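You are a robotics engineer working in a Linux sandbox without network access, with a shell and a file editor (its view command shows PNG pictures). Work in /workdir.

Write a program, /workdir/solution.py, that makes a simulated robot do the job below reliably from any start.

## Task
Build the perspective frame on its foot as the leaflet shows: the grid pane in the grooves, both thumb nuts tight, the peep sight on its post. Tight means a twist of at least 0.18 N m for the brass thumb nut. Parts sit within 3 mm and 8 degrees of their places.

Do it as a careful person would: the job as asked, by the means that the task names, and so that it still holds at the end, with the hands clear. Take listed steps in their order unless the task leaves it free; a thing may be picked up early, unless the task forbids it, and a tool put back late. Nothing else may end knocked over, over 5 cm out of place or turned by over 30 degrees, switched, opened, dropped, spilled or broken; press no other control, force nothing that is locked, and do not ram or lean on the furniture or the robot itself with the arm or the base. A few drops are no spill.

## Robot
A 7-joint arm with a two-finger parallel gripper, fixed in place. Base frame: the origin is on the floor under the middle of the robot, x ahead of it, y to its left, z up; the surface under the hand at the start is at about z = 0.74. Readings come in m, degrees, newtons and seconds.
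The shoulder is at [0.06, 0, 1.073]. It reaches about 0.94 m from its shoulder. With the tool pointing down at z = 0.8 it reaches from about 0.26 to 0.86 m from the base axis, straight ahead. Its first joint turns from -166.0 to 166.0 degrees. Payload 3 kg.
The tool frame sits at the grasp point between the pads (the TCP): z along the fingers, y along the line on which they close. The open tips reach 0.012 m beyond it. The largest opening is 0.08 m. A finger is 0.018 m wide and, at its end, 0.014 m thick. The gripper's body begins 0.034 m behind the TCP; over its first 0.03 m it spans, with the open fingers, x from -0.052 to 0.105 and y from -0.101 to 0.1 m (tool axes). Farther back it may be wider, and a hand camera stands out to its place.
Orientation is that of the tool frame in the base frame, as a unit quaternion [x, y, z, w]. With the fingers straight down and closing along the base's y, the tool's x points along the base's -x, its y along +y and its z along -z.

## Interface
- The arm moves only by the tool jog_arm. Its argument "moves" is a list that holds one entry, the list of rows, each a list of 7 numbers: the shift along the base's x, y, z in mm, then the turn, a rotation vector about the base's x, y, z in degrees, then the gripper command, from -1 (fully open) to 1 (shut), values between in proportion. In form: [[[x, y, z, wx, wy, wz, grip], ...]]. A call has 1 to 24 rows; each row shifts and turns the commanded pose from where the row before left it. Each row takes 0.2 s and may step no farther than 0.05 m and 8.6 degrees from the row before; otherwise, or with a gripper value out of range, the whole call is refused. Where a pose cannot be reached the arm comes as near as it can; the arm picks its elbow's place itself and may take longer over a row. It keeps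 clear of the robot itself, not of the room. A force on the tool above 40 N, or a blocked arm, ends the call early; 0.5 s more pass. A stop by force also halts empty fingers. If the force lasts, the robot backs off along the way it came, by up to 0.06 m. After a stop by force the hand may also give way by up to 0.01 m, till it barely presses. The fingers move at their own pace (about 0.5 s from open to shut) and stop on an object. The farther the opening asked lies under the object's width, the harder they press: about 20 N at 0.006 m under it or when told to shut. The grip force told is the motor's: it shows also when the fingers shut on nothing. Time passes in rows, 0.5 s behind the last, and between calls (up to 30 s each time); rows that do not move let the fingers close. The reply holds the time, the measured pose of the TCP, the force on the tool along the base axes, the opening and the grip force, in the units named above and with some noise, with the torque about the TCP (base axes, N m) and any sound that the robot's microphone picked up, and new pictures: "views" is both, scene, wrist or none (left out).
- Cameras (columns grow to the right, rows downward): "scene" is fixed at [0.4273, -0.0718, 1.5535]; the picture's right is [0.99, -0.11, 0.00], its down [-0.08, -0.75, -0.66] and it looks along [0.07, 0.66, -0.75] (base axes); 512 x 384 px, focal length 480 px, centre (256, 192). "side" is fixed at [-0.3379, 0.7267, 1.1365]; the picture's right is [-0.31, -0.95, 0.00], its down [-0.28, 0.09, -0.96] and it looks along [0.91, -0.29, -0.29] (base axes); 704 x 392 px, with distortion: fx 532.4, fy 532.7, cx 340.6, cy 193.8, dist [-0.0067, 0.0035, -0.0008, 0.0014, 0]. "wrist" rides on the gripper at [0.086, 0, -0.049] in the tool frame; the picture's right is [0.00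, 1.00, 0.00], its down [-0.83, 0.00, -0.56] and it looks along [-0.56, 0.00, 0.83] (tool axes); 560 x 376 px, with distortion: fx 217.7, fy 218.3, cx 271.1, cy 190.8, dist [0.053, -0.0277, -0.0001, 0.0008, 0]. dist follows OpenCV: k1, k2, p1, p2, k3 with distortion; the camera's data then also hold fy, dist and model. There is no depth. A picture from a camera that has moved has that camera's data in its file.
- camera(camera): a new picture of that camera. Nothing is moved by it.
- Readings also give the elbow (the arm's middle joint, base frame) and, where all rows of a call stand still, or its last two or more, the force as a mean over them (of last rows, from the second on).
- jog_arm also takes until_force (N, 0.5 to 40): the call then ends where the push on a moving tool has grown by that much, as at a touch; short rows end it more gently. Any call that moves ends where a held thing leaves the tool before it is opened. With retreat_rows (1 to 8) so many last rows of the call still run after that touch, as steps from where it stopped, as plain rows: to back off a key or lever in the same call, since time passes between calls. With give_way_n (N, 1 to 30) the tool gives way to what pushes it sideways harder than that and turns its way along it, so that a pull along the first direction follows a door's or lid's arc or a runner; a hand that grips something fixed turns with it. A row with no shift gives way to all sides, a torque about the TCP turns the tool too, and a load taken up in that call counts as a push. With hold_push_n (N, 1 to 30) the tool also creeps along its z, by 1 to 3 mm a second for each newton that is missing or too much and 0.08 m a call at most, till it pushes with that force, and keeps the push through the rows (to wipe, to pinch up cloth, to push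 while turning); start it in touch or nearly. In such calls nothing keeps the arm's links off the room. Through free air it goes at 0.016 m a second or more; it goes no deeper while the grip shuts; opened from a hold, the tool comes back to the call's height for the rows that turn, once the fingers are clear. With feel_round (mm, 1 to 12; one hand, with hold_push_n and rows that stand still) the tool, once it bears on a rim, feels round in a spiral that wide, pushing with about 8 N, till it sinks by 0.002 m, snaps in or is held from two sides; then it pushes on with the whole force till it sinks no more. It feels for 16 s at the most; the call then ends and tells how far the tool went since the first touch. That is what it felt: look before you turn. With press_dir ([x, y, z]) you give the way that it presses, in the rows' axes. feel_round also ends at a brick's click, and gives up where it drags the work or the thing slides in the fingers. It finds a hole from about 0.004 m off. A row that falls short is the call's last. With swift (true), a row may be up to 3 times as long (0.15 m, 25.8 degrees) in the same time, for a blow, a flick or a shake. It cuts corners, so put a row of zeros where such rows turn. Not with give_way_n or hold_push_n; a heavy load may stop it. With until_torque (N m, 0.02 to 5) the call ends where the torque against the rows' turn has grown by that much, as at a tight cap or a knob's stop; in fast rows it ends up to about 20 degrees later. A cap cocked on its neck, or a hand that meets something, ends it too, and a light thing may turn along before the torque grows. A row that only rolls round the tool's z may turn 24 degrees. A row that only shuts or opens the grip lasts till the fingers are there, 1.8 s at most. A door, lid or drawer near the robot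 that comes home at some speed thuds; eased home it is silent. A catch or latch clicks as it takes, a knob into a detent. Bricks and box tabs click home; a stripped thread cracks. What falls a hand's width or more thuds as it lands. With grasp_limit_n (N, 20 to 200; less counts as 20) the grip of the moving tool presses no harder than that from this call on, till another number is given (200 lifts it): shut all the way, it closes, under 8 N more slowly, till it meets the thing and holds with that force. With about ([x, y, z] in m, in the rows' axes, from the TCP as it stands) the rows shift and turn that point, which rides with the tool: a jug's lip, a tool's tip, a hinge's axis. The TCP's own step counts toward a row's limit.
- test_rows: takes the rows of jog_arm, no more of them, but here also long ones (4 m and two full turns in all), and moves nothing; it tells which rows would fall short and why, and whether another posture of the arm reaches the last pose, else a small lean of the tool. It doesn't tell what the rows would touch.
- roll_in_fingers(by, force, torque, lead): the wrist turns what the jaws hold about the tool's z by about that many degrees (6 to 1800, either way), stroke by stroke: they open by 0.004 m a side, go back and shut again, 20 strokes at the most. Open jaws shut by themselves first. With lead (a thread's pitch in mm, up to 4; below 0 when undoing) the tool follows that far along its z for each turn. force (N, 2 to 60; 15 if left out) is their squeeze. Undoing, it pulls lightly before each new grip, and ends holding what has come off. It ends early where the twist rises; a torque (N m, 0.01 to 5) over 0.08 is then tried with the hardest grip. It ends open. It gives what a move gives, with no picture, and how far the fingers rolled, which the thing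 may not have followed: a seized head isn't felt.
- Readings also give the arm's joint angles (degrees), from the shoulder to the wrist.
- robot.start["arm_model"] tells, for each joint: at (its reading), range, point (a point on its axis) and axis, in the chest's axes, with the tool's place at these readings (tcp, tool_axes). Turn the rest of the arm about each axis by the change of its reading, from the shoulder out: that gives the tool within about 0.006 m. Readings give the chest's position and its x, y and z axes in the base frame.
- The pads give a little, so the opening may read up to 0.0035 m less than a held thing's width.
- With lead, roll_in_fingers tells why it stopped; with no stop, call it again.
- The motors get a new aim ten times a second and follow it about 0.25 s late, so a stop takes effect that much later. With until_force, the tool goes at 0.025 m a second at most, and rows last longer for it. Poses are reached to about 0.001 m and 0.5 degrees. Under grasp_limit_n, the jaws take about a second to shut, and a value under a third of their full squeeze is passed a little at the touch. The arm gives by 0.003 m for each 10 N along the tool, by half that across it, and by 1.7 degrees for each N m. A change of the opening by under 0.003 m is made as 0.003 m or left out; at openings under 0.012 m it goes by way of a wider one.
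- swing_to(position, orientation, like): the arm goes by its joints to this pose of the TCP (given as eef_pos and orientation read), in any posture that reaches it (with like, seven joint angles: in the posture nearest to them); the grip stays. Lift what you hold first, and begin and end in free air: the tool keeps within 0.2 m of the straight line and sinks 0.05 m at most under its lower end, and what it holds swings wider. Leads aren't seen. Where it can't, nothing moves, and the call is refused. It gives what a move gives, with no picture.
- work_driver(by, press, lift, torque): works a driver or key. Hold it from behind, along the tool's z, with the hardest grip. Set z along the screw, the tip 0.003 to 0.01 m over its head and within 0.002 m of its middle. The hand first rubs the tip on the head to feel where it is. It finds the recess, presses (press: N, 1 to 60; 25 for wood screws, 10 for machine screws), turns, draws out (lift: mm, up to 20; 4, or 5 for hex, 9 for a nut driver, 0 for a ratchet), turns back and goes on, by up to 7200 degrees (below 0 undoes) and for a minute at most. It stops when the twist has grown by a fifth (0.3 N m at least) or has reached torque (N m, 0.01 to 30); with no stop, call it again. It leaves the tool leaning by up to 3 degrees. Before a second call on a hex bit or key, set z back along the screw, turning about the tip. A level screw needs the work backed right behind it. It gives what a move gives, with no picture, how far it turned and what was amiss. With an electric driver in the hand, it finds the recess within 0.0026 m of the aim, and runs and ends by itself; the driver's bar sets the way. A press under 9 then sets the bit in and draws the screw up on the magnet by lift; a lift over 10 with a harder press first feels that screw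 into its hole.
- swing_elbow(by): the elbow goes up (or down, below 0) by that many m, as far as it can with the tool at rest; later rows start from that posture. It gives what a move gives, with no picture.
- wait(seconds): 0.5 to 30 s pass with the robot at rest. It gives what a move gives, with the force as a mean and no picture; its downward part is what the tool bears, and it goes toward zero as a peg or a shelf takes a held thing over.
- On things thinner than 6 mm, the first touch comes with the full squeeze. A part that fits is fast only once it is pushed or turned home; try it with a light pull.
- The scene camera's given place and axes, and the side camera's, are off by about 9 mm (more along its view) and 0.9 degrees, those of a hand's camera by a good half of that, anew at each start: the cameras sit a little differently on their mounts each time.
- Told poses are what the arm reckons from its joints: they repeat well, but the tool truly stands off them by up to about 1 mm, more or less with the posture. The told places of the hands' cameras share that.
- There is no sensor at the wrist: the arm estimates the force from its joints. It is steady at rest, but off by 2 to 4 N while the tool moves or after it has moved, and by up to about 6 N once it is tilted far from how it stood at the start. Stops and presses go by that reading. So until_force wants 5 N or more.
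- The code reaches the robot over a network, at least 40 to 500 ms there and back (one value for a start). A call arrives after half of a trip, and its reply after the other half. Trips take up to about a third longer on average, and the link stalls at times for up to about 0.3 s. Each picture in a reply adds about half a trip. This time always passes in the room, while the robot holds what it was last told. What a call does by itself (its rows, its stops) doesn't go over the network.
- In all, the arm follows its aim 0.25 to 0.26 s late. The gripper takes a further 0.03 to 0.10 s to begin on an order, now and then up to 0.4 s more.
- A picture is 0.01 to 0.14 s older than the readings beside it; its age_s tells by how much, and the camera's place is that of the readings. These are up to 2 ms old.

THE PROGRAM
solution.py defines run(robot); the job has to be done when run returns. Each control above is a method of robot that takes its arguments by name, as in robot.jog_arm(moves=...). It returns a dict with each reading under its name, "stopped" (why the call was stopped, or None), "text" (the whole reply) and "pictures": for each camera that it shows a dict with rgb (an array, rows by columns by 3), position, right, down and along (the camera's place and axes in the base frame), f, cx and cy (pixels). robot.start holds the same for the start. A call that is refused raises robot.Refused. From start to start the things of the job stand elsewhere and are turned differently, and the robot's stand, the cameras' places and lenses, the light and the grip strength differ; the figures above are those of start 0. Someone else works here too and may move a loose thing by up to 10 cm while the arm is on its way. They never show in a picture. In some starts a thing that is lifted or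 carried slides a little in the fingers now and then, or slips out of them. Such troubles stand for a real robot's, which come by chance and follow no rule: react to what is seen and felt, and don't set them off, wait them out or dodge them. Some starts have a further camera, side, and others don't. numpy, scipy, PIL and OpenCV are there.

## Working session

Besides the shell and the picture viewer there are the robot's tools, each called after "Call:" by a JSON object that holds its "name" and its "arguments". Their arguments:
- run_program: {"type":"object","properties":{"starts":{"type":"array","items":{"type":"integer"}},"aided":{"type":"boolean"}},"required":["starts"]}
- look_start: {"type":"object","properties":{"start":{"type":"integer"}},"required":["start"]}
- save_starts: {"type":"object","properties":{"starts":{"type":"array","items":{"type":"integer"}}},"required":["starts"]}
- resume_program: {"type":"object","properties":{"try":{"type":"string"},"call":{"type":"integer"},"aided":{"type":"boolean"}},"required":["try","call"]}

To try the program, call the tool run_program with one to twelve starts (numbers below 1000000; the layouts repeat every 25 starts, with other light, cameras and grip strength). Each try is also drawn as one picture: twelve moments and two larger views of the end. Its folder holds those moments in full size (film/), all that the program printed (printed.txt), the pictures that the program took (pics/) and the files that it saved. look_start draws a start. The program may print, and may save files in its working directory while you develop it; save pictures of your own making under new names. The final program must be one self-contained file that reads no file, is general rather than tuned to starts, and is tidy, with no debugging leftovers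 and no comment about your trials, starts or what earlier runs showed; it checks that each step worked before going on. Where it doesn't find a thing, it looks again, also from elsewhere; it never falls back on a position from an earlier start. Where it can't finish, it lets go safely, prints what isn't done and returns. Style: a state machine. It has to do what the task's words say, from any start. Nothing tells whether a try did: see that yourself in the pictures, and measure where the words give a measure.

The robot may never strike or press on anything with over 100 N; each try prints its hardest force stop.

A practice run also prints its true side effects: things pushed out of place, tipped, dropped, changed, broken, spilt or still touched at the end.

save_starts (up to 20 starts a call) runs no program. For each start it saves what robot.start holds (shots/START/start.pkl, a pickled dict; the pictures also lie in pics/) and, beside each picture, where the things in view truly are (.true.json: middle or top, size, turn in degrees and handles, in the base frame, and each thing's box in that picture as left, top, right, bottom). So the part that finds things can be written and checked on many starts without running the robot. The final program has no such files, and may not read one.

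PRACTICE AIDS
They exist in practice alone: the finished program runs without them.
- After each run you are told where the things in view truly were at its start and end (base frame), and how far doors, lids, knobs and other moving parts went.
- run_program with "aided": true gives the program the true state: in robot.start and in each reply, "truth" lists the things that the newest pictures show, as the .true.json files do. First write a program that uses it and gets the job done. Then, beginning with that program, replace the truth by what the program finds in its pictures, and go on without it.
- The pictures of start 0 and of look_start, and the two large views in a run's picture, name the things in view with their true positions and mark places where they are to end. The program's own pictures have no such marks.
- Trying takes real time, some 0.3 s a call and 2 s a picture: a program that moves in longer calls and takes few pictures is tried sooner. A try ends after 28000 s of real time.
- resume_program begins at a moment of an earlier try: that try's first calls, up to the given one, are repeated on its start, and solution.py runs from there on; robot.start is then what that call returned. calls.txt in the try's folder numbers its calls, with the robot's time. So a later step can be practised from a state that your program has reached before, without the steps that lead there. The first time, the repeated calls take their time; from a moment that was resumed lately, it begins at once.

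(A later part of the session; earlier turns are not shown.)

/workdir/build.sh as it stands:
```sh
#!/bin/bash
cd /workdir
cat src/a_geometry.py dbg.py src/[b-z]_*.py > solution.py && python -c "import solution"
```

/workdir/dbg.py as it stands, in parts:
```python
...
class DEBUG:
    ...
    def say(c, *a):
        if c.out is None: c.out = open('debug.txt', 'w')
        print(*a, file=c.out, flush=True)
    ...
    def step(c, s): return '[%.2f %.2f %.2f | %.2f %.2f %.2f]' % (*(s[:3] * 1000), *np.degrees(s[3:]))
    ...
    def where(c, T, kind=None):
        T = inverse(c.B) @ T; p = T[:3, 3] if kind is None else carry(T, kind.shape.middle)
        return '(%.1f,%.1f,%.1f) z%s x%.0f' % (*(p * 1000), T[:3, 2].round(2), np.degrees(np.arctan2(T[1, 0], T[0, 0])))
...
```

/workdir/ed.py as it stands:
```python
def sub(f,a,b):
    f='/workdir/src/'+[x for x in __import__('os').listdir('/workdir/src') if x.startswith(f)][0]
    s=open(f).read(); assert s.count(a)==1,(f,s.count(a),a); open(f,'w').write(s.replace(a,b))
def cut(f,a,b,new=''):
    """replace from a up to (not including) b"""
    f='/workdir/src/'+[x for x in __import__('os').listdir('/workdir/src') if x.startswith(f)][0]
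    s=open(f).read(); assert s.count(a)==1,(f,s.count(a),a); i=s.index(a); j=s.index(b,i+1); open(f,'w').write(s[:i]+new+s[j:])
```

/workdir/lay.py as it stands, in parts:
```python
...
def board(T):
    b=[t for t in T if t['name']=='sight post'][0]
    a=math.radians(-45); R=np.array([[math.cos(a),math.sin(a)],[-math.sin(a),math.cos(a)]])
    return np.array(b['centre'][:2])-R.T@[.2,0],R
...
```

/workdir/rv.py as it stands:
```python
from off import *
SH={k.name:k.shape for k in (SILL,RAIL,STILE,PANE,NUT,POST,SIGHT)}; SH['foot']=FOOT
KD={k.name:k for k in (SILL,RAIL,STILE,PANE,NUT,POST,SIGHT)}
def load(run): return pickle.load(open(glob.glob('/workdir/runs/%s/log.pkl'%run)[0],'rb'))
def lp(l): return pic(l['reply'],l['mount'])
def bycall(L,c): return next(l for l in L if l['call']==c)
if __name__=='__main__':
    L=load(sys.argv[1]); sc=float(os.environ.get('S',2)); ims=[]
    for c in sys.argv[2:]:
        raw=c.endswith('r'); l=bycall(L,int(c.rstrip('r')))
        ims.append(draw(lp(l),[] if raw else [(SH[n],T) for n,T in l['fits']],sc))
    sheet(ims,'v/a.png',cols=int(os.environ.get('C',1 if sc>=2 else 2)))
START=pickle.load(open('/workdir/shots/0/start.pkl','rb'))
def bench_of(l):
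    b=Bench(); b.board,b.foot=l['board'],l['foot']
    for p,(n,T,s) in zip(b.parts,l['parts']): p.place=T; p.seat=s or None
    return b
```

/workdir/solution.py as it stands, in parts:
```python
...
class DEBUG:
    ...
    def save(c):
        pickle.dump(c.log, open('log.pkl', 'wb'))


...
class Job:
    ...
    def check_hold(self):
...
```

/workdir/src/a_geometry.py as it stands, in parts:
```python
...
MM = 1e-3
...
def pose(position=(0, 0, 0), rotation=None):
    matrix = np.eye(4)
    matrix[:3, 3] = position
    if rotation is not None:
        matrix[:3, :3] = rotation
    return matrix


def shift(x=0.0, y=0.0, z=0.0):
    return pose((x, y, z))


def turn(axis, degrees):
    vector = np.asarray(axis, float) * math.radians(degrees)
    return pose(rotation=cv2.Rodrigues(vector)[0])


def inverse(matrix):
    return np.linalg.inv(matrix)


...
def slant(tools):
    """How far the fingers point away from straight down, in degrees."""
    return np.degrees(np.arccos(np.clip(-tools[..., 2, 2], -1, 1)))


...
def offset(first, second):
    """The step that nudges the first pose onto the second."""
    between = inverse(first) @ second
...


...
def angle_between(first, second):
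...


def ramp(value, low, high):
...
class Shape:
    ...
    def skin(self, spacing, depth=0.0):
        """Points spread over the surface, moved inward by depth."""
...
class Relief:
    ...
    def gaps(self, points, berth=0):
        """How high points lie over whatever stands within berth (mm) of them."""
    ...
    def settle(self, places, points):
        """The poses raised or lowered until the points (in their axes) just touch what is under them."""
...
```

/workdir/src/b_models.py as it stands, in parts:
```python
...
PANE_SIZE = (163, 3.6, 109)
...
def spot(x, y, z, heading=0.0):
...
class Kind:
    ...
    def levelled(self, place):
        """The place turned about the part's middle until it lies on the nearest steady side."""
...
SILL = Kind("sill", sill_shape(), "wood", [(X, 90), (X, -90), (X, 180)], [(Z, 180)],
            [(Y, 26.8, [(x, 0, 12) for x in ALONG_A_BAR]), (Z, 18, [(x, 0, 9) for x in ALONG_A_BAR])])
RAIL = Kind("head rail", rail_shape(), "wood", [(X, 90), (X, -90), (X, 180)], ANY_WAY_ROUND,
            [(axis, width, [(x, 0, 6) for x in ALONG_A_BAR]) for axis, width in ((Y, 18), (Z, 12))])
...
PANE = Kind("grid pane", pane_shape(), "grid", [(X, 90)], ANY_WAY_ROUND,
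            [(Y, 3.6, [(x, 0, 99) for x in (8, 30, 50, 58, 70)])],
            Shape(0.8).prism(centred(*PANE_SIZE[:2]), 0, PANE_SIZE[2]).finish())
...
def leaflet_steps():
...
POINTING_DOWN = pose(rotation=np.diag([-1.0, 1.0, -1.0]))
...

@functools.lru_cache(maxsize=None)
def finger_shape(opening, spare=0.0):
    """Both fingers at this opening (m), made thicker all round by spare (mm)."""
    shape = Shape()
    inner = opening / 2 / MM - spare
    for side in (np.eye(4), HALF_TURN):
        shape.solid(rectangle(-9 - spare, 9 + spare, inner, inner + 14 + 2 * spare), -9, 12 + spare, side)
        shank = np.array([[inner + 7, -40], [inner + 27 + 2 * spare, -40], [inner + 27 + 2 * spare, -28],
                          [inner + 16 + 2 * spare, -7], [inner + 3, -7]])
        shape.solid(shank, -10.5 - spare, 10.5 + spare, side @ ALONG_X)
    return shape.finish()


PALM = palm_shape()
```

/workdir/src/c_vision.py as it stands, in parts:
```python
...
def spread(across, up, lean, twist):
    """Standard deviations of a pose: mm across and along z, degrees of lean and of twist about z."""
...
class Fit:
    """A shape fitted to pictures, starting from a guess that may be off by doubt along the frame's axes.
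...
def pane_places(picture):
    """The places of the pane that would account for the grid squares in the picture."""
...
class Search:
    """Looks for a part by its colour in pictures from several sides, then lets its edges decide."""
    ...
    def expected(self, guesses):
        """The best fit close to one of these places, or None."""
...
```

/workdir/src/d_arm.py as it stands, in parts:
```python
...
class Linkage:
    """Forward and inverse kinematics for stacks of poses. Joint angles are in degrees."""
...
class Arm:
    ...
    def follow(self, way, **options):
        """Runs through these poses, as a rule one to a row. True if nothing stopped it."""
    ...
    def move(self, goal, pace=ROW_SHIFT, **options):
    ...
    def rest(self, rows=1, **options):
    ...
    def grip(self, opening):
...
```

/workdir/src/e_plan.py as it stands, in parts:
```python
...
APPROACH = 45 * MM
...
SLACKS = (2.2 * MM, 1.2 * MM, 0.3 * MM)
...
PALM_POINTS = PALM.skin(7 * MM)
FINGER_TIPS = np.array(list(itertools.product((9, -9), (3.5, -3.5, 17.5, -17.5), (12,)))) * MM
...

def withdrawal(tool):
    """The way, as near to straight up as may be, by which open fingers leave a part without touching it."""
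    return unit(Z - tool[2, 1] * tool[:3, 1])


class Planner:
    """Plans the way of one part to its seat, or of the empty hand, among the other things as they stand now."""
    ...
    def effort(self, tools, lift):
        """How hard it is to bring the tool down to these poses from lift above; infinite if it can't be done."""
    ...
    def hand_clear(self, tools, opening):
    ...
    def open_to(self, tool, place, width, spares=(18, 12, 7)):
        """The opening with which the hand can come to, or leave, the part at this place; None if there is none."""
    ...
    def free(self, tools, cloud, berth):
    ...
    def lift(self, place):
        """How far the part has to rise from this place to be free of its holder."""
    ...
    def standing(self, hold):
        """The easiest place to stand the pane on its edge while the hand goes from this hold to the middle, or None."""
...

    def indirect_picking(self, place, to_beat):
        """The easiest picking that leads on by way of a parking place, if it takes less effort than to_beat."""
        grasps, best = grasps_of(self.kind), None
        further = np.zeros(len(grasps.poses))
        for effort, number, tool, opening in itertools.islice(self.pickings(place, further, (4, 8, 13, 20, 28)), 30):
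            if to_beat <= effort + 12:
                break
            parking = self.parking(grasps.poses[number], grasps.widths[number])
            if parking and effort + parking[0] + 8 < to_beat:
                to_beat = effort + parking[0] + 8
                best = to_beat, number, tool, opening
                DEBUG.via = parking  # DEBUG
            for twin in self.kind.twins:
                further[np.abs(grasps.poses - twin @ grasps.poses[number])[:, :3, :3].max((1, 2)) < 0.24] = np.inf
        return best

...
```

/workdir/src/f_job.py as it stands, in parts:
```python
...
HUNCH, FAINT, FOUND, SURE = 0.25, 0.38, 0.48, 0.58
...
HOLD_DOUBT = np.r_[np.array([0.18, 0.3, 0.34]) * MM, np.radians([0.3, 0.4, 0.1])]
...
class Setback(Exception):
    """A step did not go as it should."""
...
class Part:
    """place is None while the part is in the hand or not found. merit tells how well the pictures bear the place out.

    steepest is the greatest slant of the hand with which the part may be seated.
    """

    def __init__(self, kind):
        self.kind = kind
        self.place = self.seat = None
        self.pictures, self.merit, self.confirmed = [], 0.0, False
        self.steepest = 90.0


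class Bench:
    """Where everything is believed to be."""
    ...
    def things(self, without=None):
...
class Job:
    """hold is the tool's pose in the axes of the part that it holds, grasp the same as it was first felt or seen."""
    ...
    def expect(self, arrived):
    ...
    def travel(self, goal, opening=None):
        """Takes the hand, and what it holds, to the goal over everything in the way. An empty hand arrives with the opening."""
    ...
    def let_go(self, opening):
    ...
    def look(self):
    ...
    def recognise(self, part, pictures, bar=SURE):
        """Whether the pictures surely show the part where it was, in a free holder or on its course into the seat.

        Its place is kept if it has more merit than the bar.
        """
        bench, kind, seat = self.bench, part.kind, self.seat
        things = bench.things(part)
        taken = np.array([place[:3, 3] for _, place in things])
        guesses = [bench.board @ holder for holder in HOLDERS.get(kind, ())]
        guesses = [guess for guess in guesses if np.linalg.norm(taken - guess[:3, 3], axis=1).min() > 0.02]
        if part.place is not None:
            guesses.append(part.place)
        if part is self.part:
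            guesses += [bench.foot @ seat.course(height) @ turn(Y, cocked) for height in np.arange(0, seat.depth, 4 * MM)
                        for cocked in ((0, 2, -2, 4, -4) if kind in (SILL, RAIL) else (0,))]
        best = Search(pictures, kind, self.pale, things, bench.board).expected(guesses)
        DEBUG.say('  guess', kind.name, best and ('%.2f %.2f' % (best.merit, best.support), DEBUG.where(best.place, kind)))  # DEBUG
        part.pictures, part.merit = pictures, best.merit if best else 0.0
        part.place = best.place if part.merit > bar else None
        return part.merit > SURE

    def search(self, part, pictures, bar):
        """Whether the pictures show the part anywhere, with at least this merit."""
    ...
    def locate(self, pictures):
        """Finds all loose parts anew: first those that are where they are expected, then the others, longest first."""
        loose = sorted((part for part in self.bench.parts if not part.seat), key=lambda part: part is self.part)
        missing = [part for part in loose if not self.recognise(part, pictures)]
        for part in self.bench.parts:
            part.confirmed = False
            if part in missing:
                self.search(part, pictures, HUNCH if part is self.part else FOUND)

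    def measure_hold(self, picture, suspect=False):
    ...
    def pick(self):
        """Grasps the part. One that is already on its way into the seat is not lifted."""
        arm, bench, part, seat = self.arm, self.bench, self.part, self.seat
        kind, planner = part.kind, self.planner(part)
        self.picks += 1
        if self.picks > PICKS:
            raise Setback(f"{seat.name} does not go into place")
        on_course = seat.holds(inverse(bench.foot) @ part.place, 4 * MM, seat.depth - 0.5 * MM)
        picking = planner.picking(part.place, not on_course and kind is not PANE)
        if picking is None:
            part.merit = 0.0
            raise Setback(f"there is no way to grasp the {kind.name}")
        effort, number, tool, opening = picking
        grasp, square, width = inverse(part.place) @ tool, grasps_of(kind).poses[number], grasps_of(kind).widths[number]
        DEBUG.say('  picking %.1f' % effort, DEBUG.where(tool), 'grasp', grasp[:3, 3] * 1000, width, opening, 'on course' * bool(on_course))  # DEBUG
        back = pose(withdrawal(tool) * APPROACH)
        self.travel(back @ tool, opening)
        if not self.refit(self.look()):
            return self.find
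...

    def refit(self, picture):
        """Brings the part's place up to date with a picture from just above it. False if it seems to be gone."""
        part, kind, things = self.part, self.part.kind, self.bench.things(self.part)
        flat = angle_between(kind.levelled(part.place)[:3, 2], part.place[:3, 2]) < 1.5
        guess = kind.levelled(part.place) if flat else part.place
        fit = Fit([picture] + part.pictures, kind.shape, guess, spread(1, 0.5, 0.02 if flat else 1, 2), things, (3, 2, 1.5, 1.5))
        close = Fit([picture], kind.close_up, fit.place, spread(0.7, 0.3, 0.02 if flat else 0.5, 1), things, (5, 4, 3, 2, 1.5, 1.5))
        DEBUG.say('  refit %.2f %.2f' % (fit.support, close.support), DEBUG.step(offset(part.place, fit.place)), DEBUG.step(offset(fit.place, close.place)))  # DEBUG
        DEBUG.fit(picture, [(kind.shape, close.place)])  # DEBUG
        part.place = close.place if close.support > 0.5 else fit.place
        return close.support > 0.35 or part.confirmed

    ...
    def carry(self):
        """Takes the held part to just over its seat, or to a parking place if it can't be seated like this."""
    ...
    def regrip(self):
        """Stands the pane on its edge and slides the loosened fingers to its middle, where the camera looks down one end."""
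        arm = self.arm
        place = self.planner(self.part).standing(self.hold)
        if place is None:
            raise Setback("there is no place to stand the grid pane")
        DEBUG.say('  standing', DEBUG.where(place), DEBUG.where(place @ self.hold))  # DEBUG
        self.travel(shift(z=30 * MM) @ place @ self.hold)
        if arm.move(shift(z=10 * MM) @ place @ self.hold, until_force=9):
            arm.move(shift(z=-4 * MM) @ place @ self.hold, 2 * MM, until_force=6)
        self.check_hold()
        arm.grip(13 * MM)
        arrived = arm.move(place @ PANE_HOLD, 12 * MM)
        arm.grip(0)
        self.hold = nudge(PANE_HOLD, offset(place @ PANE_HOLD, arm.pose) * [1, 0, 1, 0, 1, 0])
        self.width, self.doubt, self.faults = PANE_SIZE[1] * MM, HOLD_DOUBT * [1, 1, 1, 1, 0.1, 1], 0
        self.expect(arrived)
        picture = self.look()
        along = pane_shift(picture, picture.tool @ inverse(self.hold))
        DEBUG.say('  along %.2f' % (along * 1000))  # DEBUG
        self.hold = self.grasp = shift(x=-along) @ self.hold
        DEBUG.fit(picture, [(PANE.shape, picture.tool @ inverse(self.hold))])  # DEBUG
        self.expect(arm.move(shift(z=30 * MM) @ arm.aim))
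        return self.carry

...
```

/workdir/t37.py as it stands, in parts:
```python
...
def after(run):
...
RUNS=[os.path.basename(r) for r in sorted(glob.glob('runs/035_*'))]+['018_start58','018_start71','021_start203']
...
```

```bash
cd /workdir && python - <<'E'
from ed import *
sub('e_','''def withdrawal(tool):''','''@functools.lru_cache(maxsize=None)
def pinches():
    """Ways to pinch an edge of the pane with the jaws askew to it, and to raise that edge until they are square to it.

    Returns the tool's and the pane's poses along each way (in the pane's first axes), the jaw widths, and the costs.
    """
    length, thickness, height = PANE_SIZE
    edges = [(spot(x, 0, height, 180) @ POINTING_DOWN, height, (0, 20, -20)) for x in np.linspace(-66, 66, 7)]
    edges += [(spot(end * length / 2, 0, z, 180) @ POINTING_DOWN @ turn(Y, -90 * end), length, (30 * end, 45 * end))
              for end in (1, -1) for z in (94, 76)]
    found = []
    for (edge, across, pitches), askew, bite in itertools.product(edges, range(-70, 71, 5), (20, 15, 11, 8, 5)):
        if bite / math.cos(math.radians(askew)) > 27:
            continue
        raised = np.linspace(0, askew, 7)
        hinged = [edge @ shift(z=across * MM) @ turn(X, angle) @ shift(z=-across * MM) for angle in raised]
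        gapes = bite * np.tan(np.radians(askew - raised))
        for pitch in pitches:
            tip = 12 * math.cos(math.radians(pitch)) + 9 * abs(math.sin(math.radians(pitch)))
            tools = [frame @ turn(X, askew - angle) @ spot(0, gape / 2, bite - tip) @ turn(Y, pitch)
                     for frame, angle, gape in zip(hinged, raised, gapes)]
            found.append((tools, hinged @ inverse(edge), (abs(gapes[0]) + thickness / math.cos(math.radians(askew))) * MM,
                          60 / bite + (askew / 25) ** 2 + abs(pitch) / 10 + abs(edge[0, 3]) / 0.04))
    return [np.array(column) for column in zip(*found)]


def withdrawal(tool):''')
sub('e_','''    def indirect_picking(self''','''    def pinching(self, place):
        """The easiest way to get hold of a fallen pane: (tool poses along the way, hold at its end, opening), or None."""
        tools, panes, widths, costs = pinches()
        options = []
        for twin in PANE.twins:
            starts, ends = place @ twin @ tools[:, 0], place @ twin @ tools[:, -1]
            able = np.flatnonzero((slant(starts) < 72) & ((ends - starts)[:, 2, 3] > -1 * MM))
            closed = widths[able, None, None] / 2 * np.sign(FINGER_TIPS) * Y
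            able = able[self.relief.gaps(carry(starts[able], FINGER_TIPS + closed)).min(1, initial=1) > SLACKS[-1]]
            efforts = costs[able] + self.effort(starts[able], APPROACH) + self.effort(ends[able], APPROACH)
            options += [(effort, number, place @ twin) for effort, number in zip(efforts, able) if effort < np.inf]
        options.sort(key=operator.itemgetter(0))
        for self.slack, (_, number, start) in itertools.product(SLACKS, options[:400]):
            way, hold = start @ tools[number], inverse(panes[number, -1]) @ tools[number, -1]
            opening = self.open_to(way[0], start, widths[number], (16, 11, 8))
            if (opening and self.hand_clear(way[1:], round(widths[number], 3)) and self.standing(hold) is not None
                    and self.relief.gaps(carry(start @ panes[number, 1:], PANE.skin[::3])).min() > -5 * MM):
                return way, hold, opening
        return None

    def dragging(self, place):
        """The shortest slide that makes an edge of a flat pane overhang: (tool pose on the pane, slide), or None."""
        middle = carry(place, PANE.shape.middle)
        tools = np.array([pose(middle + 14 * MM * Z) @ turn(Z, heading) @ turn(Y, pitch) @ POINTING_DOWN
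                          for heading in range(0, 360, 15) for pitch in (0, 15, -15)])
        for way, heading in itertools.product((15, 30, 45, 60, 80, 110, 150), range(0, 360, 45)):
            slide = pose((self.bench.board @ turn(Z, heading))[:3, 0] * way * MM)
            goal = self.relief.settle(slide @ PANE.levelled(place), PANE.skin)
            borne = self.relief.gaps(carry(goal, PANE.shape.middle + np.array([X, -X, Z, -Z]) * 15 * MM)).max() < 4 * MM
            if not borne or self.relief.gaps(carry(np.linspace(place, slide @ place, 12), PANE.skin[::3])).min() < -3 * MM:
                continue
            efforts = self.effort(tools, APPROACH) + self.effort(slide @ tools, APPROACH)
            for tool in tools[np.argsort(efforts)[:np.isfinite(efforts).sum()]]:
                if self.free(np.linspace(tool, slide @ tool, 8), PALM_POINTS, 8):
                    if self.pinching(goal):
                        return tool, slide
                    break
        return None

    def indirect_picking(self''')
E
cat > t38.py <<'E'
from t37 import *
def truthpane(b,x,y,z,yaw): return b.board@spot(x,y,z,yaw)@turn(X,90)@pose(-PANE.shape.middle)
link=Linkage(START)
C={}
if os.path.exists('t38.pkl'): C=pickle.load(open('t38.pkl','rb'))
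for run in RUNS[:12]:
    if run not in C:
        R=after(run); b=bench_of(R[-1]); P=[lp(l) for l in R]; part=b.parts[0]
        job=Job(types.SimpleNamespace(start=START,Refused=KeyError)); job.bench=b; job.pale=R[-1]['pale']; DEBUG.B=b.board
        part.place=Search(P,PANE,R[-1]['pale'],b.things(part),b.board).expected([g for p in P for g in pane_places(p)]).place
        for q in b.parts[1:]:
            if not q.seat and not job.recognise(q,P): job.search(q,P,FOUND)
        C[run]=(b.board,b.foot,[(p.place,bool(p.seat)) for p in b.parts]); pickle.dump(C,open('t38.pkl','wb'))
def bench(run):
    b=Bench(); b.board,b.foot,ps=C[run]; DEBUG.B=b.board
    for p,(T,s) in zip(b.parts,ps): p.place,p.seat=T,s or None
    return b
def tell(b,name):
    part=b.parts[0]; pl=Planner(link,b,part,leaflet_steps()[3]); t0=time.time(); r=pl.pinching(part.place)
    if r:
        way,hold,op=r; print(name,'%.1fs'%(time.time()-t0),'slack %.1f'%(pl.slack*1000),DEBUG.where(way[0]),'slant %.0f'%slant(way[0]),'askew %.0f'%(90-angle_between(way[0][:3,1],part.place[:3,0]*0+part.place[:3,1]) if 0 else min(angle_between(way[0][:3,1],s*part.place[:3,1]) for s in (1,-1))),'rise %.0f'%((way[-1]-way[0])[2,3]*1000),'hold',(hold[:3,3]*1000).round(),'%.0f'%slant(hold),'op',op)
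    else:
        t1=time.time(); d=pl.dragging(part.place); print(name,'none %.1fs drag %.1fs'%(t1-t0,time.time()-t1),d and (DEBUG.where(d[0]),(b.board[:3,:3].T@d[1][:3,3]*1000).round()))
if __name__=='__main__':
    t0=time.time(); print(len(pinches()[0]),time.time()-t0)
    for run in C: tell(bench(run),run)
    for run in ('035_start401','035_start403','035_start424'):
        for x,y,z,yaw in ((2.2,-83.3,37.9,0),(-74,-19,37.9,-2),(0,-20,37.9,10),(20,-45,37.9,70),(-220,-40,13.9,80)):
            b=bench(run); b.parts[0].place=truthpane(b,x,y,z,yaw); tell(b,'%s flat %d %d'%(run,x,y))
E
python t38.py
```

```text
   .0 t0 [ 182.4  465.4 1037.4] F [0. 0. 0.] T [0. 0. 0.] op 80.0 0 q [ 75  -9   0 134   0  55  75]  
  guess head rail ('0.92 0.92', '(-350.6,-125.4,7.6) z[ 0.03 -0.   -1.  ] x90')
  guess post ('0.43 0.43', '(199.7,-1.2,50.8) z[-0.    0.02  1.  ] x2')
  search post None
  guess thumb nut ('0.83 0.83', '(231.8,-96.5,20.1) z[-0.    0.01  1.  ] x37')
  guess thumb nut ('0.80 0.80', '(348.5,-115.4,13.9) z[ 0.8  -0.1   0.59] x-69')
  guess peep sight ('0.82 0.82', '(332.8,18.5,35.0) z[0.   0.01 1.  ] x-23')
   .1 t0 [-160.6 -286.6  297.8] F [0. 0. 0.] T [0. 0. 0.] op 80.0 0 q [ 75  -9   0 134   0  55  75]  
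  guess head rail ('0.90 0.90', '(-167.6,-167.0,13.9) z[ 0.   -0.39  0.92] x-174')
  guess post ('0.73 0.73', '(200.4,0.1,51.0) z[-0.   -0.01  1.  ] x1')
  guess thumb nut ('0.82 0.82', '(267.6,48.3,19.1) z[0.01 0.   1.  ] x27')
  guess thumb nut ('0.85 0.85', '(179.4,-124.0,19.2) z[ 0. -0.  1.] x138')
  guess peep sight ('0.88 0.88', '(257.6,-185.1,6.4) z[-0.37 -0.91 -0.16] x158')
   .2 t0 [-160.1 -287.4  297.7] F [0. 0. 0.] T [0. 0. 0.] op 80.0 0 q [ 75  -9   0 134   0  55  75]  
  guess head rail ('0.94 0.94', '(-235.1,-0.3,18.9) z[-0.  0. -1.] x-90')
  guess post ('0.51 0.51', '(200.2,-1.1,51.8) z[0.02 0.   1.  ] x3')
  search post None
  guess thumb nut ('0.88 0.88', '(173.1,-80.4,19.4) z[-0.03  0.01  1.  ] x-56')
  guess thumb nut ('0.89 0.89', '(350.0,-98.6,9.5) z[ 0.53 -0.    0.85] x-170')
  guess peep sight ('0.82 0.82', '(115.0,-140.9,34.2) z[-0. -0.  1.] x13')
   .3 t0 [-259.8 -287.5  297.5] F [0. 0. 0.] T [0. 0. 0.] op 80.0 0 q [ 75  -9   0 134   0  55  75]  
  guess head rail ('0.72 0.72', '(-178.6,-169.0,9.4) z[ 0.01 -1.    0.01] x1')
  guess post ('0.76 0.76', '(200.2,-0.2,51.0) z[0. 0. 1.] x1')
  guess thumb nut ('0.82 0.82', '(121.2,-143.1,19.8) z[ 0. -0.  1.] x76')
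  guess thumb nut ('0.80 0.80', '(348.7,-109.8,12.7) z[ 0.81 -0.03  0.59] x57')
  guess peep sight ('0.84 0.84', '(264.1,-114.1,34.5) z[ 0. -0.  1.] x-67')
   .4 t0 [-160.  -287.3  297.8] F [0. 0. 0.] T [0. 0. 0.] op 80.0 0 q [ 75  -9   0 134   0  55  75]  
  guess head rail ('0.93 0.93', '(-234.9,-0.4,19.2) z[ 0.01 -0.   -1.  ] x90')
  guess post ('0.76 0.76', '(199.9,0.1,51.5) z[0. 0. 1.] x0')
  guess thumb nut ('0.32 0.32', '(313.7,-39.5,19.9) z[ 0.   -0.01  1.  ] x155')
  search thumb nut ('0.92', '(325.0,-42.6,19.4) z[ 0. -0.  1.] x-3')
  guess thumb nut ('0.85 0.85', '(104.1,-130.9,19.5) z[-0. -0.  1.] x11')
  guess peep sight ('0.83 0.83', '(326.0,-88.0,35.0) z[ 0. -0.  1.] x-40')
   .5 t0 [-260.3 -288.   297.7] F [0. 0. 0.] T [0. 0. 0.] op 80.0 0 q [ 75  -9   0 134   0  55  75]  
  guess head rail ('0.87 0.87', '(-234.7,-1.1,19.6) z[-0.01  0.    1.  ] x90')
  guess post ('0.70 0.70', '(200.1,-0.6,51.0) z[-0.    0.01  1.  ] x1')
  guess thumb nut ('0.81 0.81', '(202.8,-73.6,19.5) z[-0.01  0.01  1.  ] x-165')
  guess thumb nut ('0.84 0.84', '(351.0,-73.2,9.5) z[ 0.47 -0.01  0.88] x-27')
  guess peep sight ('0.80 0.80', '(174.9,-136.6,34.6) z[0. 0. 1.] x163')
   .6 t0 [-359.9 -286.   298. ] F [0. 0. 0.] T [0. 0. 0.] op 80.0 0 q [ 75  -9   0 134   0  55  75]  
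  guess head rail ('0.85 0.85', '(-230.4,-128.6,19.8) z[ 0.01 -0.01 -1.  ] x-92')
  guess post ('0.46 0.46', '(199.7,-1.3,52.0) z[-0.    0.02  1.  ] x1')
  search post None
  guess thumb nut ('0.87 0.87', '(104.8,-125.4,19.7) z[0.01 0.01 1.  ] x-39')
  guess thumb nut ('0.89 0.89', '(246.8,-164.8,10.6) z[ 0.01 -0.53  0.85] x-138')
  guess peep sight ('0.87 0.87', '(175.5,-184.8,6.8) z[-0.02 -0.99 -0.16] x179')
   .7 t0 [-260.  -286.9  297.6] F [0. 0. 0.] T [0. 0. 0.] op 80.0 0 q [ 75  -9   0 134   0  55  75]  
  guess head rail ('0.92 0.92', '(-235.0,-0.4,19.0) z[-0.01  0.   -1.  ] x-90')
  guess post ('0.76 0.76', '(200.2,-0.1,50.9) z[-0. -0.  1.] x1')
  guess thumb nut ('0.84 0.84', '(238.2,-38.0,19.1) z[-0.  0.  1.] x39')
  guess thumb nut ('0.83 0.83', '(169.1,-78.0,19.2) z[-0.  0.  1.] x-168')
  guess peep sight ('0.79 0.79', '(286.2,-32.9,34.1) z[-0. -0.  1.] x75')
   .8 t0 [-360.  -287.9  297.5] F [0. 0. 0.] T [0. 0. 0.] op 80.0 0 q [ 75  -9   0 134   0  55  75]  
  guess head rail ('0.94 0.94', '(-234.7,-0.7,19.4) z[-0. -0. -1.] x-90')
  guess post None
  search post ('0.22', '(233.4,-9.5,44.6) z[-0.51 -0.17  0.84] x-85')
  guess thumb nut ('0.87 0.87', '(329.4,-65.2,19.5) z[0. 0. 1.] x-32')
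  guess thumb nut ('0.83 0.83', '(291.4,49.0,19.2) z[0. 0. 1.] x-99')
  guess peep sight ('0.83 0.83', '(115.1,-154.2,34.4) z[-0.  0.  1.] x100')
   .9 t0 [-210.2 -287.1  298.2] F [0. 0. 0.] T [0. 0. 0.] op 80.0 0 q [ 75  -9   0 134   0  55  75]  
  guess head rail ('0.94 0.94', '(-253.4,8.2,19.2) z[ 0.01 -0.   -1.  ] x-87')
  guess post ('0.80 0.80', '(200.4,-0.1,51.1) z[-0.  0.  1.] x-1')
  guess thumb nut ('0.85 0.85', '(248.1,-56.2,19.7) z[ 0. -0.  1.] x-123')
  guess thumb nut ('0.82 0.82', '(348.1,-115.5,13.4) z[0.83 0.   0.56] x99')
  guess peep sight ('0.85 0.85', '(128.0,-144.2,35.2) z[0. 0. 1.] x-29')
   .10 t0 [-210.1 -287.3  297.7] F [0. 0. 0.] T [0. 0. 0.] op 80.0 0 q [ 75  -9   0 134   0  55  75]  
  guess head rail ('0.94 0.94', '(-235.0,-0.4,19.4) z[-0. -0. -1.] x90')
  guess post ('0.39 0.39', '(200.0,-1.1,50.9) z[-0.    0.02  1.  ] x2')
  search post None
  guess thumb nut ('0.70 0.70', '(307.0,24.0,19.6) z[-0.  0.  1.] x4')
  guess thumb nut None
  search thumb nut ('0.82', '(236.7,133.5,19.3) z[-0. -0.  1.] x-62')
  guess peep sight ('0.85 0.85', '(155.8,-102.9,34.5) z[-0.01 -0.01  1.  ] x30')
   .11 t0 [-259.8 -287.3  297.6] F [0. 0. 0.] T [0. 0. 0.] op 80.0 0 q [ 75  -9   0 134   0  55  75]  
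  guess head rail ('0.95 0.95', '(-242.0,44.6,19.1) z[-0.01  0.   -1.  ] x-93')
  guess post ('0.33 0.33', '(200.3,-0.8,51.8) z[-0.    0.02  1.  ] x1')
  search post None
  guess thumb nut ('0.82 0.82', '(311.2,-99.1,19.6) z[-0. -0.  1.] x-113')
  guess thumb nut ('0.83 0.83', '(299.2,-45.1,19.6) z[-0. -0.  1.] x151')
  guess peep sight ('0.81 0.81', '(221.0,-127.1,34.6) z[-0. -0.  1.] x30')
3625 0.9549736976623535
035_start401 0.2s slack 2.2 (230.2,5.7,80.0) z[ 0.01  0.22 -0.97] x177 slant 13 askew 50 rise 55 hold [ -0.   0. 106.] 0 op 0.039
035_start402 none 15.2s drag 0.0s None
035_start403 0.2s slack 2.2 (156.2,13.2,83.5) z[-0.06  0.17 -0.98] x175 slant 11 askew 55 rise 59 hold [ 22.  -0. 106.] 0 op 0.044
035_start405 none 15.5s drag 0.0s None
035_start406 none 1.6s drag 0.0s None
035_start410 none 0.1s drag 0.0s None
035_start412 0.1s slack 2.2 (178.1,18.0,50.9) z[-0.09  0.43 -0.9 ] x173 slant 26 askew 65 rise 92 hold [ -0.  -0. 110.] 0 op 0.048
035_start417 none 1.9s drag 0.0s None
035_start419 0.1s slack 2.2 (221.6,-15.9,39.7) z[-0.4   0.03 -0.92] x-95 slant 23 askew 70 rise 102 hold [ -0.  -0. 113.] 0 op 0.044
035_start420 0.1s slack 2.2 (250.2,7.6,38.2) z[ 0.05  0.36 -0.93] x171 slant 21 askew 70 rise 100 hold [-22.   0. 113.] 0 op 0.041
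035_start423 0.2s slack 2.2 (243.7,5.7,80.3) z[ 0.    0.21 -0.98] x0 slant 12 askew 50 rise 54 hold [  0.  -0. 106.] 0 op 0.039
035_start424 0.2s slack 2.2 (243.0,-5.8,82.2) z[-0.11  0.26 -0.96] x-8 slant 16 askew 40 rise 39 hold [ -0.  -0. 101.] 0 op 0.037
035_start401 flat 2 -83 0.1s slack 2.2 (2.2,-128.5,45.9) z[ 0.34  0.4  -0.85] x-9 slant 32 askew 65 rise 94 hold [  0.   0. 112.] 20 op 0.048
035_start401 flat -74 -19 0.1s slack 2.2 (-141.5,-61.9,45.9) z[ 0.36  0.38 -0.85] x-11 slant 32 askew 65 rise 94 hold [-66.   0. 112.] 20 op 0.048
035_start401 flat 0 -20 none 0.0s drag 0.1s ('(-0.0,-20.0,51.9) z[ 0.  0. -1.] x-105', array([-11., -11.,   0.]))
035_start401 flat 20 -45 none 8.2s drag 0.0s None
035_start401 flat -220 -40 none 0.0s drag 0.4s ('(-220.0,-40.0,27.9) z[ 0.  0. -1.] x-135', array([ -0., -30.,   0.]))
035_start403 flat 2 -83 0.1s slack 2.2 (68.2,-128.5,45.9) z[-0.34  0.4  -0.85] x-171 slant 32 askew 65 rise 94 hold [-66.  -0. 112.] 20 op 0.048
035_start403 flat -74 -19 0.1s slack 2.2 (-141.5,-61.9,45.9) z[ 0.36  0.38 -0.85] x-11 slant 32 askew 65 rise 94 hold [-66.   0. 112.] 20 op 0.048
035_start403 flat 0 -20 none 0.0s drag 0.1s ('(-0.0,-20.0,51.9) z[ 0.  0. -1.] x-105', array([-11., -11.,   0.]))
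035_start403 flat 20 -45 none 3.4s drag 0.0s None
035_start403 flat -220 -40 none 0.0s drag 0.0s None
035_start424 flat 2 -83 0.1s slack 2.2 (-41.8,-128.5,45.9) z[ 0.34  0.4  -0.85] x-9 slant 32 askew 65 rise 94 hold [-44.   0. 112.] 20 op 0.048
035_start424 flat -74 -19 0.1s slack 2.2 (-141.5,-61.9,45.9) z[ 0.36  0.38 -0.85] x-11 slant 32 askew 65 rise 94 hold [-66.   0. 112.] 20 op 0.048
035_start424 flat 0 -20 none 0.0s drag 0.1s ('(0.0,-20.0,51.9) z[-0.  0. -1.] x-105', array([-11., -11.,   0.]))
035_start424 flat 20 -45 none 6.2s drag 0.0s None
035_start424 flat -220 -40 none 0.0s drag 0.0s None
```

```bash
cd /workdir && python - <<'E'
from ed import *
sub('e_','''60 / bite + (askew / 25) ** 2 + abs(pitch) / 10''','''60 / bite + (askew / 13) ** 2 + abs(pitch) / 8''')
cut('e_','''    def pinching(self, place):''','''    def indirect_picking(self''','''    def sinks(self, places):
        """How much deeper the part would be in other things at any of these places than it is at the first."""
        gaps = self.relief.gaps(carry(places, self.kind.skin[::3])).min(1)
        return min(0, gaps[0]) - gaps.min()

    def pinching(self, place):
        """The easiest way to get hold of a fallen pane: (tool poses along the way, hold at its end, opening), or None."""
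        tools, panes, widths, costs = pinches()
        options = []
        for start in place @ PANE.twins:
            firsts, lasts = start @ tools[:, 0], start @ tools[:, -1]
            tips = carry(firsts, FINGER_TIPS + widths[:, None, None] / 2 * np.sign(FINGER_TIPS) * Y)
            able = np.flatnonzero((self.relief.gaps(tips).min(1) > SLACKS[-1]) & ((lasts - firsts)[:, 2, 3] > -1 * MM))
            efforts = costs[able] + self.effort(firsts[able], APPROACH) + self.effort(lasts[able], APPROACH)
            efforts += sum(15 * ramp(np.linalg.norm(firsts[able, :3, 3] - miss, axis=1), 0.05, 0) for miss in self.part.misses)
            options += [(effort, number, start) for effort, number in zip(efforts, able) if effort < np.inf]
        options.sort(key=operator.itemgetter(0))
        for self.slack, (_, number, start) in itertools.product(SLACKS[1:], options[:500]):
            way, hold = start @ tools[number], inverse(panes[number, -1]) @ tools[number, -1]
            opening = self.sinks(start @ panes[number]) < 5 * MM and self.open_to(way[0], start, widths[number], (16, 11, 8))
            if opening and self.hand_clear(way[1:], round(widths[number], 3)) and self.standing(hold) is not None:
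                return way, hold, opening
        return None

    def dragging(self, place):
        """The shortest slide that makes an edge of a flat pane overhang: (tool pose on the pane, slide), or None."""
        middle = carry(place, PANE.shape.middle)
        tools = np.array([pose(middle + 14 * MM * Z) @ turn(Z, heading) @ turn(Y, pitch) @ POINTING_DOWN
                          for heading in range(0, 360, 15) for pitch in (0, 15, -15)])
        for way, heading in itertools.product((20, 35, 50, 70, 100, 140), range(0, 360, 45)):
            slide = pose((self.bench.board @ turn(Z, heading))[:3, 0] * way * MM)
            goal = self.relief.settle(slide @ PANE.levelled(place), PANE.skin)
            borne = self.relief.gaps(carry(goal, PANE.shape.middle + np.array([X, -X, Z, -Z]) * 15 * MM)).max() < 4 * MM
            if borne and self.sinks(np.linspace(place, slide @ place, 12)) < 3 * MM:
                efforts = self.effort(tools, APPROACH) + self.effort(slide @ tools, APPROACH)
                tool = next((tool for tool in tools[np.argsort(efforts)[:np.isfinite(efforts).sum()]]
                             if self.free(np.linspace(tool, slide @ tool, 8), PALM_POINTS, 8)), None)
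                if tool is not None and self.pinching(goal):
                    return tool, slide
        return None

''')
sub('f_','''    steepest is the greatest slant of the hand with which the part may be seated.
''','''    steepest is the greatest slant of the hand with which it may be seated, misses are where pinching it failed.
''')
sub('f_','''        self.steepest = 90.0
''','''        self.steepest, self.misses = 90.0, []
''')
sub('f_','''                        for cocked in ((0, 2, -2, 4, -4) if kind in (SILL, RAIL) else (0,))]
''','''                        for cocked in ((0, 2, -2, 4, -4) if kind in (SILL, RAIL) else (0,))]
            guesses += [place for picture in pictures if kind is PANE for place in pane_places(picture)]
''')
sub('f_','''            if part in missing:
                self.search(part, pictures, HUNCH if part is self.part else FOUND)
''','''            if part in missing and not self.search(part, pictures, HUNCH if part is self.part else FOUND):
                self.recognise(part, pictures, HUNCH)
''')
sub('f_','''        picking = planner.picking(part.place, not on_course and kind is not PANE)
        if picking is None:
''','''        fallen = kind is PANE and not on_course and abs(part.place[2, 2]) < 0.998
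        picking = None if fallen else planner.picking(part.place, not on_course and kind is not PANE)
        if picking is None:
            if kind is PANE:
                return self.pinch
''')
sub('f_','''    def refit(self, picture):''','''    def pinch(self):
        """Gets hold of a fallen pane: pinches an edge, and raises it about the far edge until it lies square in the fingers."""
        arm, part, planner = self.arm, self.part, self.planner(self.part)
        pinching = planner.pinching(part.place)
        if pinching is None:
            return self.drag
        way, hold, opening = pinching
        DEBUG.say('  pinching', DEBUG.where(way[0]), 'rise %.0f' % ((way[-1] - way[0])[2, 3] * 1000), 'hold', hold[:3, 3] * 1000, slant(hold), opening)  # DEBUG
        part.misses.append(way[0, :3, 3])
        self.travel(pose(withdrawal(way[0]) * APPROACH) @ way[0], opening)
        picture = self.look()
        fit = Fit([picture], PANE.shape, part.place, spread(0.7, 0.7, 0.3, 0.5), self.bench.things(part))
        DEBUG.say('  refit %.2f' % fit.support, DEBUG.step(offset(part.place, fit.place)))  # DEBUG
        DEBUG.fit(picture, [(PANE.shape, fit.place)])  # DEBUG
        way = fit.place @ inverse(part.place) @ way
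        self.expect(arm.move(pose(withdrawal(way[0]) * 25 * MM) @ way[0]))
        self.expect(arm.move(way[0], until_force=8))
        arm.grip(0)
        DEBUG.say('  opening %.1f' % (arm.opening * 1000))  # DEBUG
        for tool in way[1:]:  # DEBUG
            arm.follow([tool], until_force=25)  # DEBUG
            if arm.opening < 1.5 * MM: break  # DEBUG
        self.look()  # DEBUG
        arm.rest(3)
        self.origin, part.place, part.confirmed = part.place, None, False
        if abs(arm.opening - PANE_SIZE[1] * MM) > 2 * MM:
            self.let_go(opening)
            raise Setback("the fingers missed the grid pane")
        self.hold = self.grasp = hold
        self.width, self.doubt, self.misses = arm.opening, HOLD_DOUBT, []
        self.expect(arm.move(shift(z=max(APPROACH, planner.lift(arm.aim @ inverse(hold)))) @ arm.aim, until_force=20))
        return self.regrip

    def drag(self):
        """Presses the fingertips on a pane that lies flat, and slides it until an edge overhangs."""
        arm, part = self.arm, self.part
        dragging = self.planner(part).dragging(part.place)
        if dragging is None:
            part.merit = 0.0
            raise Setback("there is no way to grasp the grid pane")
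        tool, slide = dragging
        DEBUG.say('  dragging', DEBUG.where(tool), DEBUG.where(slide @ tool))  # DEBUG
        self.travel(shift(z=APPROACH) @ tool, 20 * MM)
        self.expect(arm.move(shift(z=8 * MM) @ tool, until_force=8))
        arm.move(shift(z=-6 * MM) @ tool, 2 * MM, until_force=6)
        arm.move(slide @ arm.aim, 4 * MM, hold_push_n=8)
        self.expect(arm.move(shift(z=APPROACH) @ arm.pose))
        part.place = slide @ part.place
        return self.find

    def refit(self, picture):''')
sub('f_','''        self.width, self.doubt, self.misses = arm.opening, HOLD_DOUBT, []
''','''        self.width, self.doubt, part.misses = arm.opening, HOLD_DOUBT, []
''')
sub('f_','''arm.move(shift(z=-4 * MM) @ place @ self.hold, 2 * MM, until_force=6)''','''arm.move(shift(z=-20 * MM) @ place @ self.hold, 2 * MM, until_force=6)''')
E
python t38.py | tail -28
```

```text
3625 0.9919507503509521
035_start401 0.2s slack 1.2 (230.1,4.3,79.3) z[-0.32  0.53 -0.79] x-171 slant 38 askew 30 rise 39 hold [  0.   0. 103.] 20 op 0.032
035_start402 0.1s slack 1.2 (217.9,90.6,117.0) z[ 0.    0.09 -1.  ] x-180 slant 5 askew 5 rise -0 hold [ 22.  -0. 101.] 0 op 0.021
035_start403 0.2s slack 1.2 (177.7,7.5,81.6) z[-0.34  0.63 -0.7 ] x8 slant 46 askew 25 rise 34 hold [ -0.   0. 103.] 20 op 0.029
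035_start405 0.1s slack 1.2 (196.4,89.5,128.5) z[-0.09  0.09 -0.99] x-180 slant 7 askew 5 rise -0 hold [ 44.  -0. 101.] 0 op 0.021
035_start406 0.1s slack 1.2 (195.9,-53.3,37.8) z[ 0.24 -0.11 -0.96] x65 slant 16 askew 65 rise 85 hold [-22.   0. 113.] 0 op 0.042
035_start410 none 0.1s drag 0.0s None
035_start412 0.1s slack 1.2 (177.8,15.5,50.6) z[-0.07  0.51 -0.86] x-7 slant 31 askew 60 rise 88 hold [  0.   0. 110.] 0 op 0.042
035_start417 none 0.4s drag 0.0s None
035_start419 0.1s slack 1.2 (226.4,5.7,39.1) z[-0.47  0.04 -0.88] x-95 slant 28 askew 65 rise 98 hold [-22.   0. 113.] 0 op 0.034
035_start420 0.1s slack 1.2 (249.6,3.8,40.0) z[-0.28  0.46 -0.84] x-179 slant 33 askew 65 rise 96 hold [-22.  -0. 115.] 20 op 0.034
035_start423 0.2s slack 1.2 (243.7,7.1,77.1) z[ 0.    0.38 -0.93] x0 slant 22 askew 40 rise 47 hold [ -0.  -0. 101.] 0 op 0.037
035_start424 0.2s slack 1.2 (243.0,-6.7,82.6) z[-0.09  0.34 -0.93] x-8 slant 21 askew 35 rise 36 hold [ -0.   0. 101.] 0 op 0.034
035_start401 flat 2 -83 0.2s slack 1.2 (2.2,-128.7,43.5) z[ 0.34  0.54 -0.77] x168 slant 40 askew 55 rise 83 hold [  0.  -0. 108.] 20 op 0.036
035_start401 flat -74 -19 0.1s slack 1.2 (-141.7,-65.3,43.2) z[ 0.02  0.57 -0.82] x-2 slant 35 askew 55 rise 85 hold [-66.   0. 110.] 0 op 0.038
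035_start401 flat 0 -20 none 0.0s drag 0.1s ('(-0.0,-20.0,51.9) z[ 0.  0. -1.] x-105', array([-14., -14.,   0.]))
035_start401 flat 20 -45 0.1s slack 1.2 (48.9,-102.3,43.5) z[-0.47  0.17 -0.87] x-110 slant 30 askew 60 rise 90 hold [ 44.  -0. 110.] 0 op 0.042
035_start401 flat -220 -40 none 0.0s drag 0.4s ('(-220.0,-40.0,27.9) z[ 0.  0. -1.] x-135', array([-25., -25.,   0.]))
035_start403 flat 2 -83 0.1s slack 1.2 (68.2,-128.7,43.5) z[-0.34  0.54 -0.77] x-168 slant 40 askew 55 rise 83 hold [-66.  -0. 108.] 20 op 0.036
035_start403 flat -74 -19 0.1s slack 1.2 (-141.7,-65.3,43.2) z[ 0.02  0.57 -0.82] x-2 slant 35 askew 55 rise 85 hold [-66.   0. 110.] 0 op 0.038
035_start403 flat 0 -20 none 0.0s drag 0.1s ('(-0.0,-20.0,51.9) z[ 0.  0. -1.] x-105', array([-14., -14.,   0.]))
035_start403 flat 20 -45 0.2s slack 1.2 (-42.8,-102.2,46.0) z[ 0.62  0.24 -0.75] x-36 slant 41 askew 60 rise 136 hold [85.  0. 94.] 60 op 0.042
035_start403 flat -220 -40 none 0.0s drag 0.0s None
035_start424 flat 2 -83 0.1s slack 1.2 (-41.8,-128.7,43.5) z[ 0.34  0.54 -0.77] x-12 slant 40 askew 55 rise 83 hold [-44.   0. 108.] 20 op 0.036
035_start424 flat -74 -19 0.1s slack 1.2 (-141.7,-65.3,43.2) z[ 0.02  0.57 -0.82] x-2 slant 35 askew 55 rise 85 hold [-66.   0. 110.] 0 op 0.038
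035_start424 flat 0 -20 none 0.0s drag 0.1s ('(0.0,-20.0,51.9) z[-0.  0. -1.] x-105', array([-14., -14.,   0.]))
035_start424 flat 20 -45 0.1s slack 1.2 (48.9,-102.3,43.5) z[-0.47  0.17 -0.87] x-110 slant 30 askew 60 rise 90 hold [ 44.  -0. 110.] 0 op 0.042
035_start424 flat -220 -40 none 0.0s drag 0.0s None
```

```bash
cd /workdir && python - <<'E'
from ed import *
cut('f_','''        for tool in way[1:]:  # DEBUG''','''        arm.rest(3)
        self.origin''','''        arm.follow(way[1:], until_force=25)
        self.look()  # DEBUG
''')
E
cat > harness2.py <<'E'


# practice only: pane alone; it is let fall once, on its way or over the foot
_init = Job.__init__
def init(self, robot):
    _init(self, robot); self.seats = self.seats[3:4]
Job.__init__ = init
_examine = Job.examine
def examine(self):
    nxt = _examine(self)
    if getattr(DEBUG, 'dropped', False): return nxt
    DEBUG.dropped = True
    rng = np.random.default_rng(int(self.robot.start['pictures']['scene']['rgb'][::7, ::7].sum()) + SEED)
    arm = self.arm; u = rng.random()
    if u < 0.3: arm.move(shift(z=-rng.uniform(0, 0.025)) @ arm.aim); goal = shift(z=0.02) @ arm.aim
    elif u < 0.45:
        arm.move(shift(z=0.08) @ arm.aim); goal = self.bench.board @ shift(-0.04, -0.01, 0.01) @ inverse(self.bench.board) @ arm.aim
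    else:
        y = rng.choice([-35, 15, 25]); 
        self.travel(self.bench.board @ spot(rng.uniform(-40, 40), y, 36 + rng.uniform(25, 50), rng.uniform(-12, 12)) @ turn(X, 7) @ self.hold)
        goal = arm.aim
    arm.squeeze = 0.6; arm.move(goal); arm.rest(3); arm.move(shift(z=0.04) @ arm.aim); arm.grip(0)
    DEBUG.say('DROPPED at', DEBUG.where(arm.pose @ inverse(self.hold), PANE))
    self.check_hold()
    return nxt
Job.examine = examine
def slot(self):
    DEBUG.say('READY', DEBUG.where(self.arm.pose @ inverse(self.hold), PANE)); self.look()
    DEBUG.save(); raise SystemExit
Job.slot = slot
SEED = 1
E
./build.sh && cat harness2.py >> solution.py && python -c "import solution"
```

```text
(no output)
```

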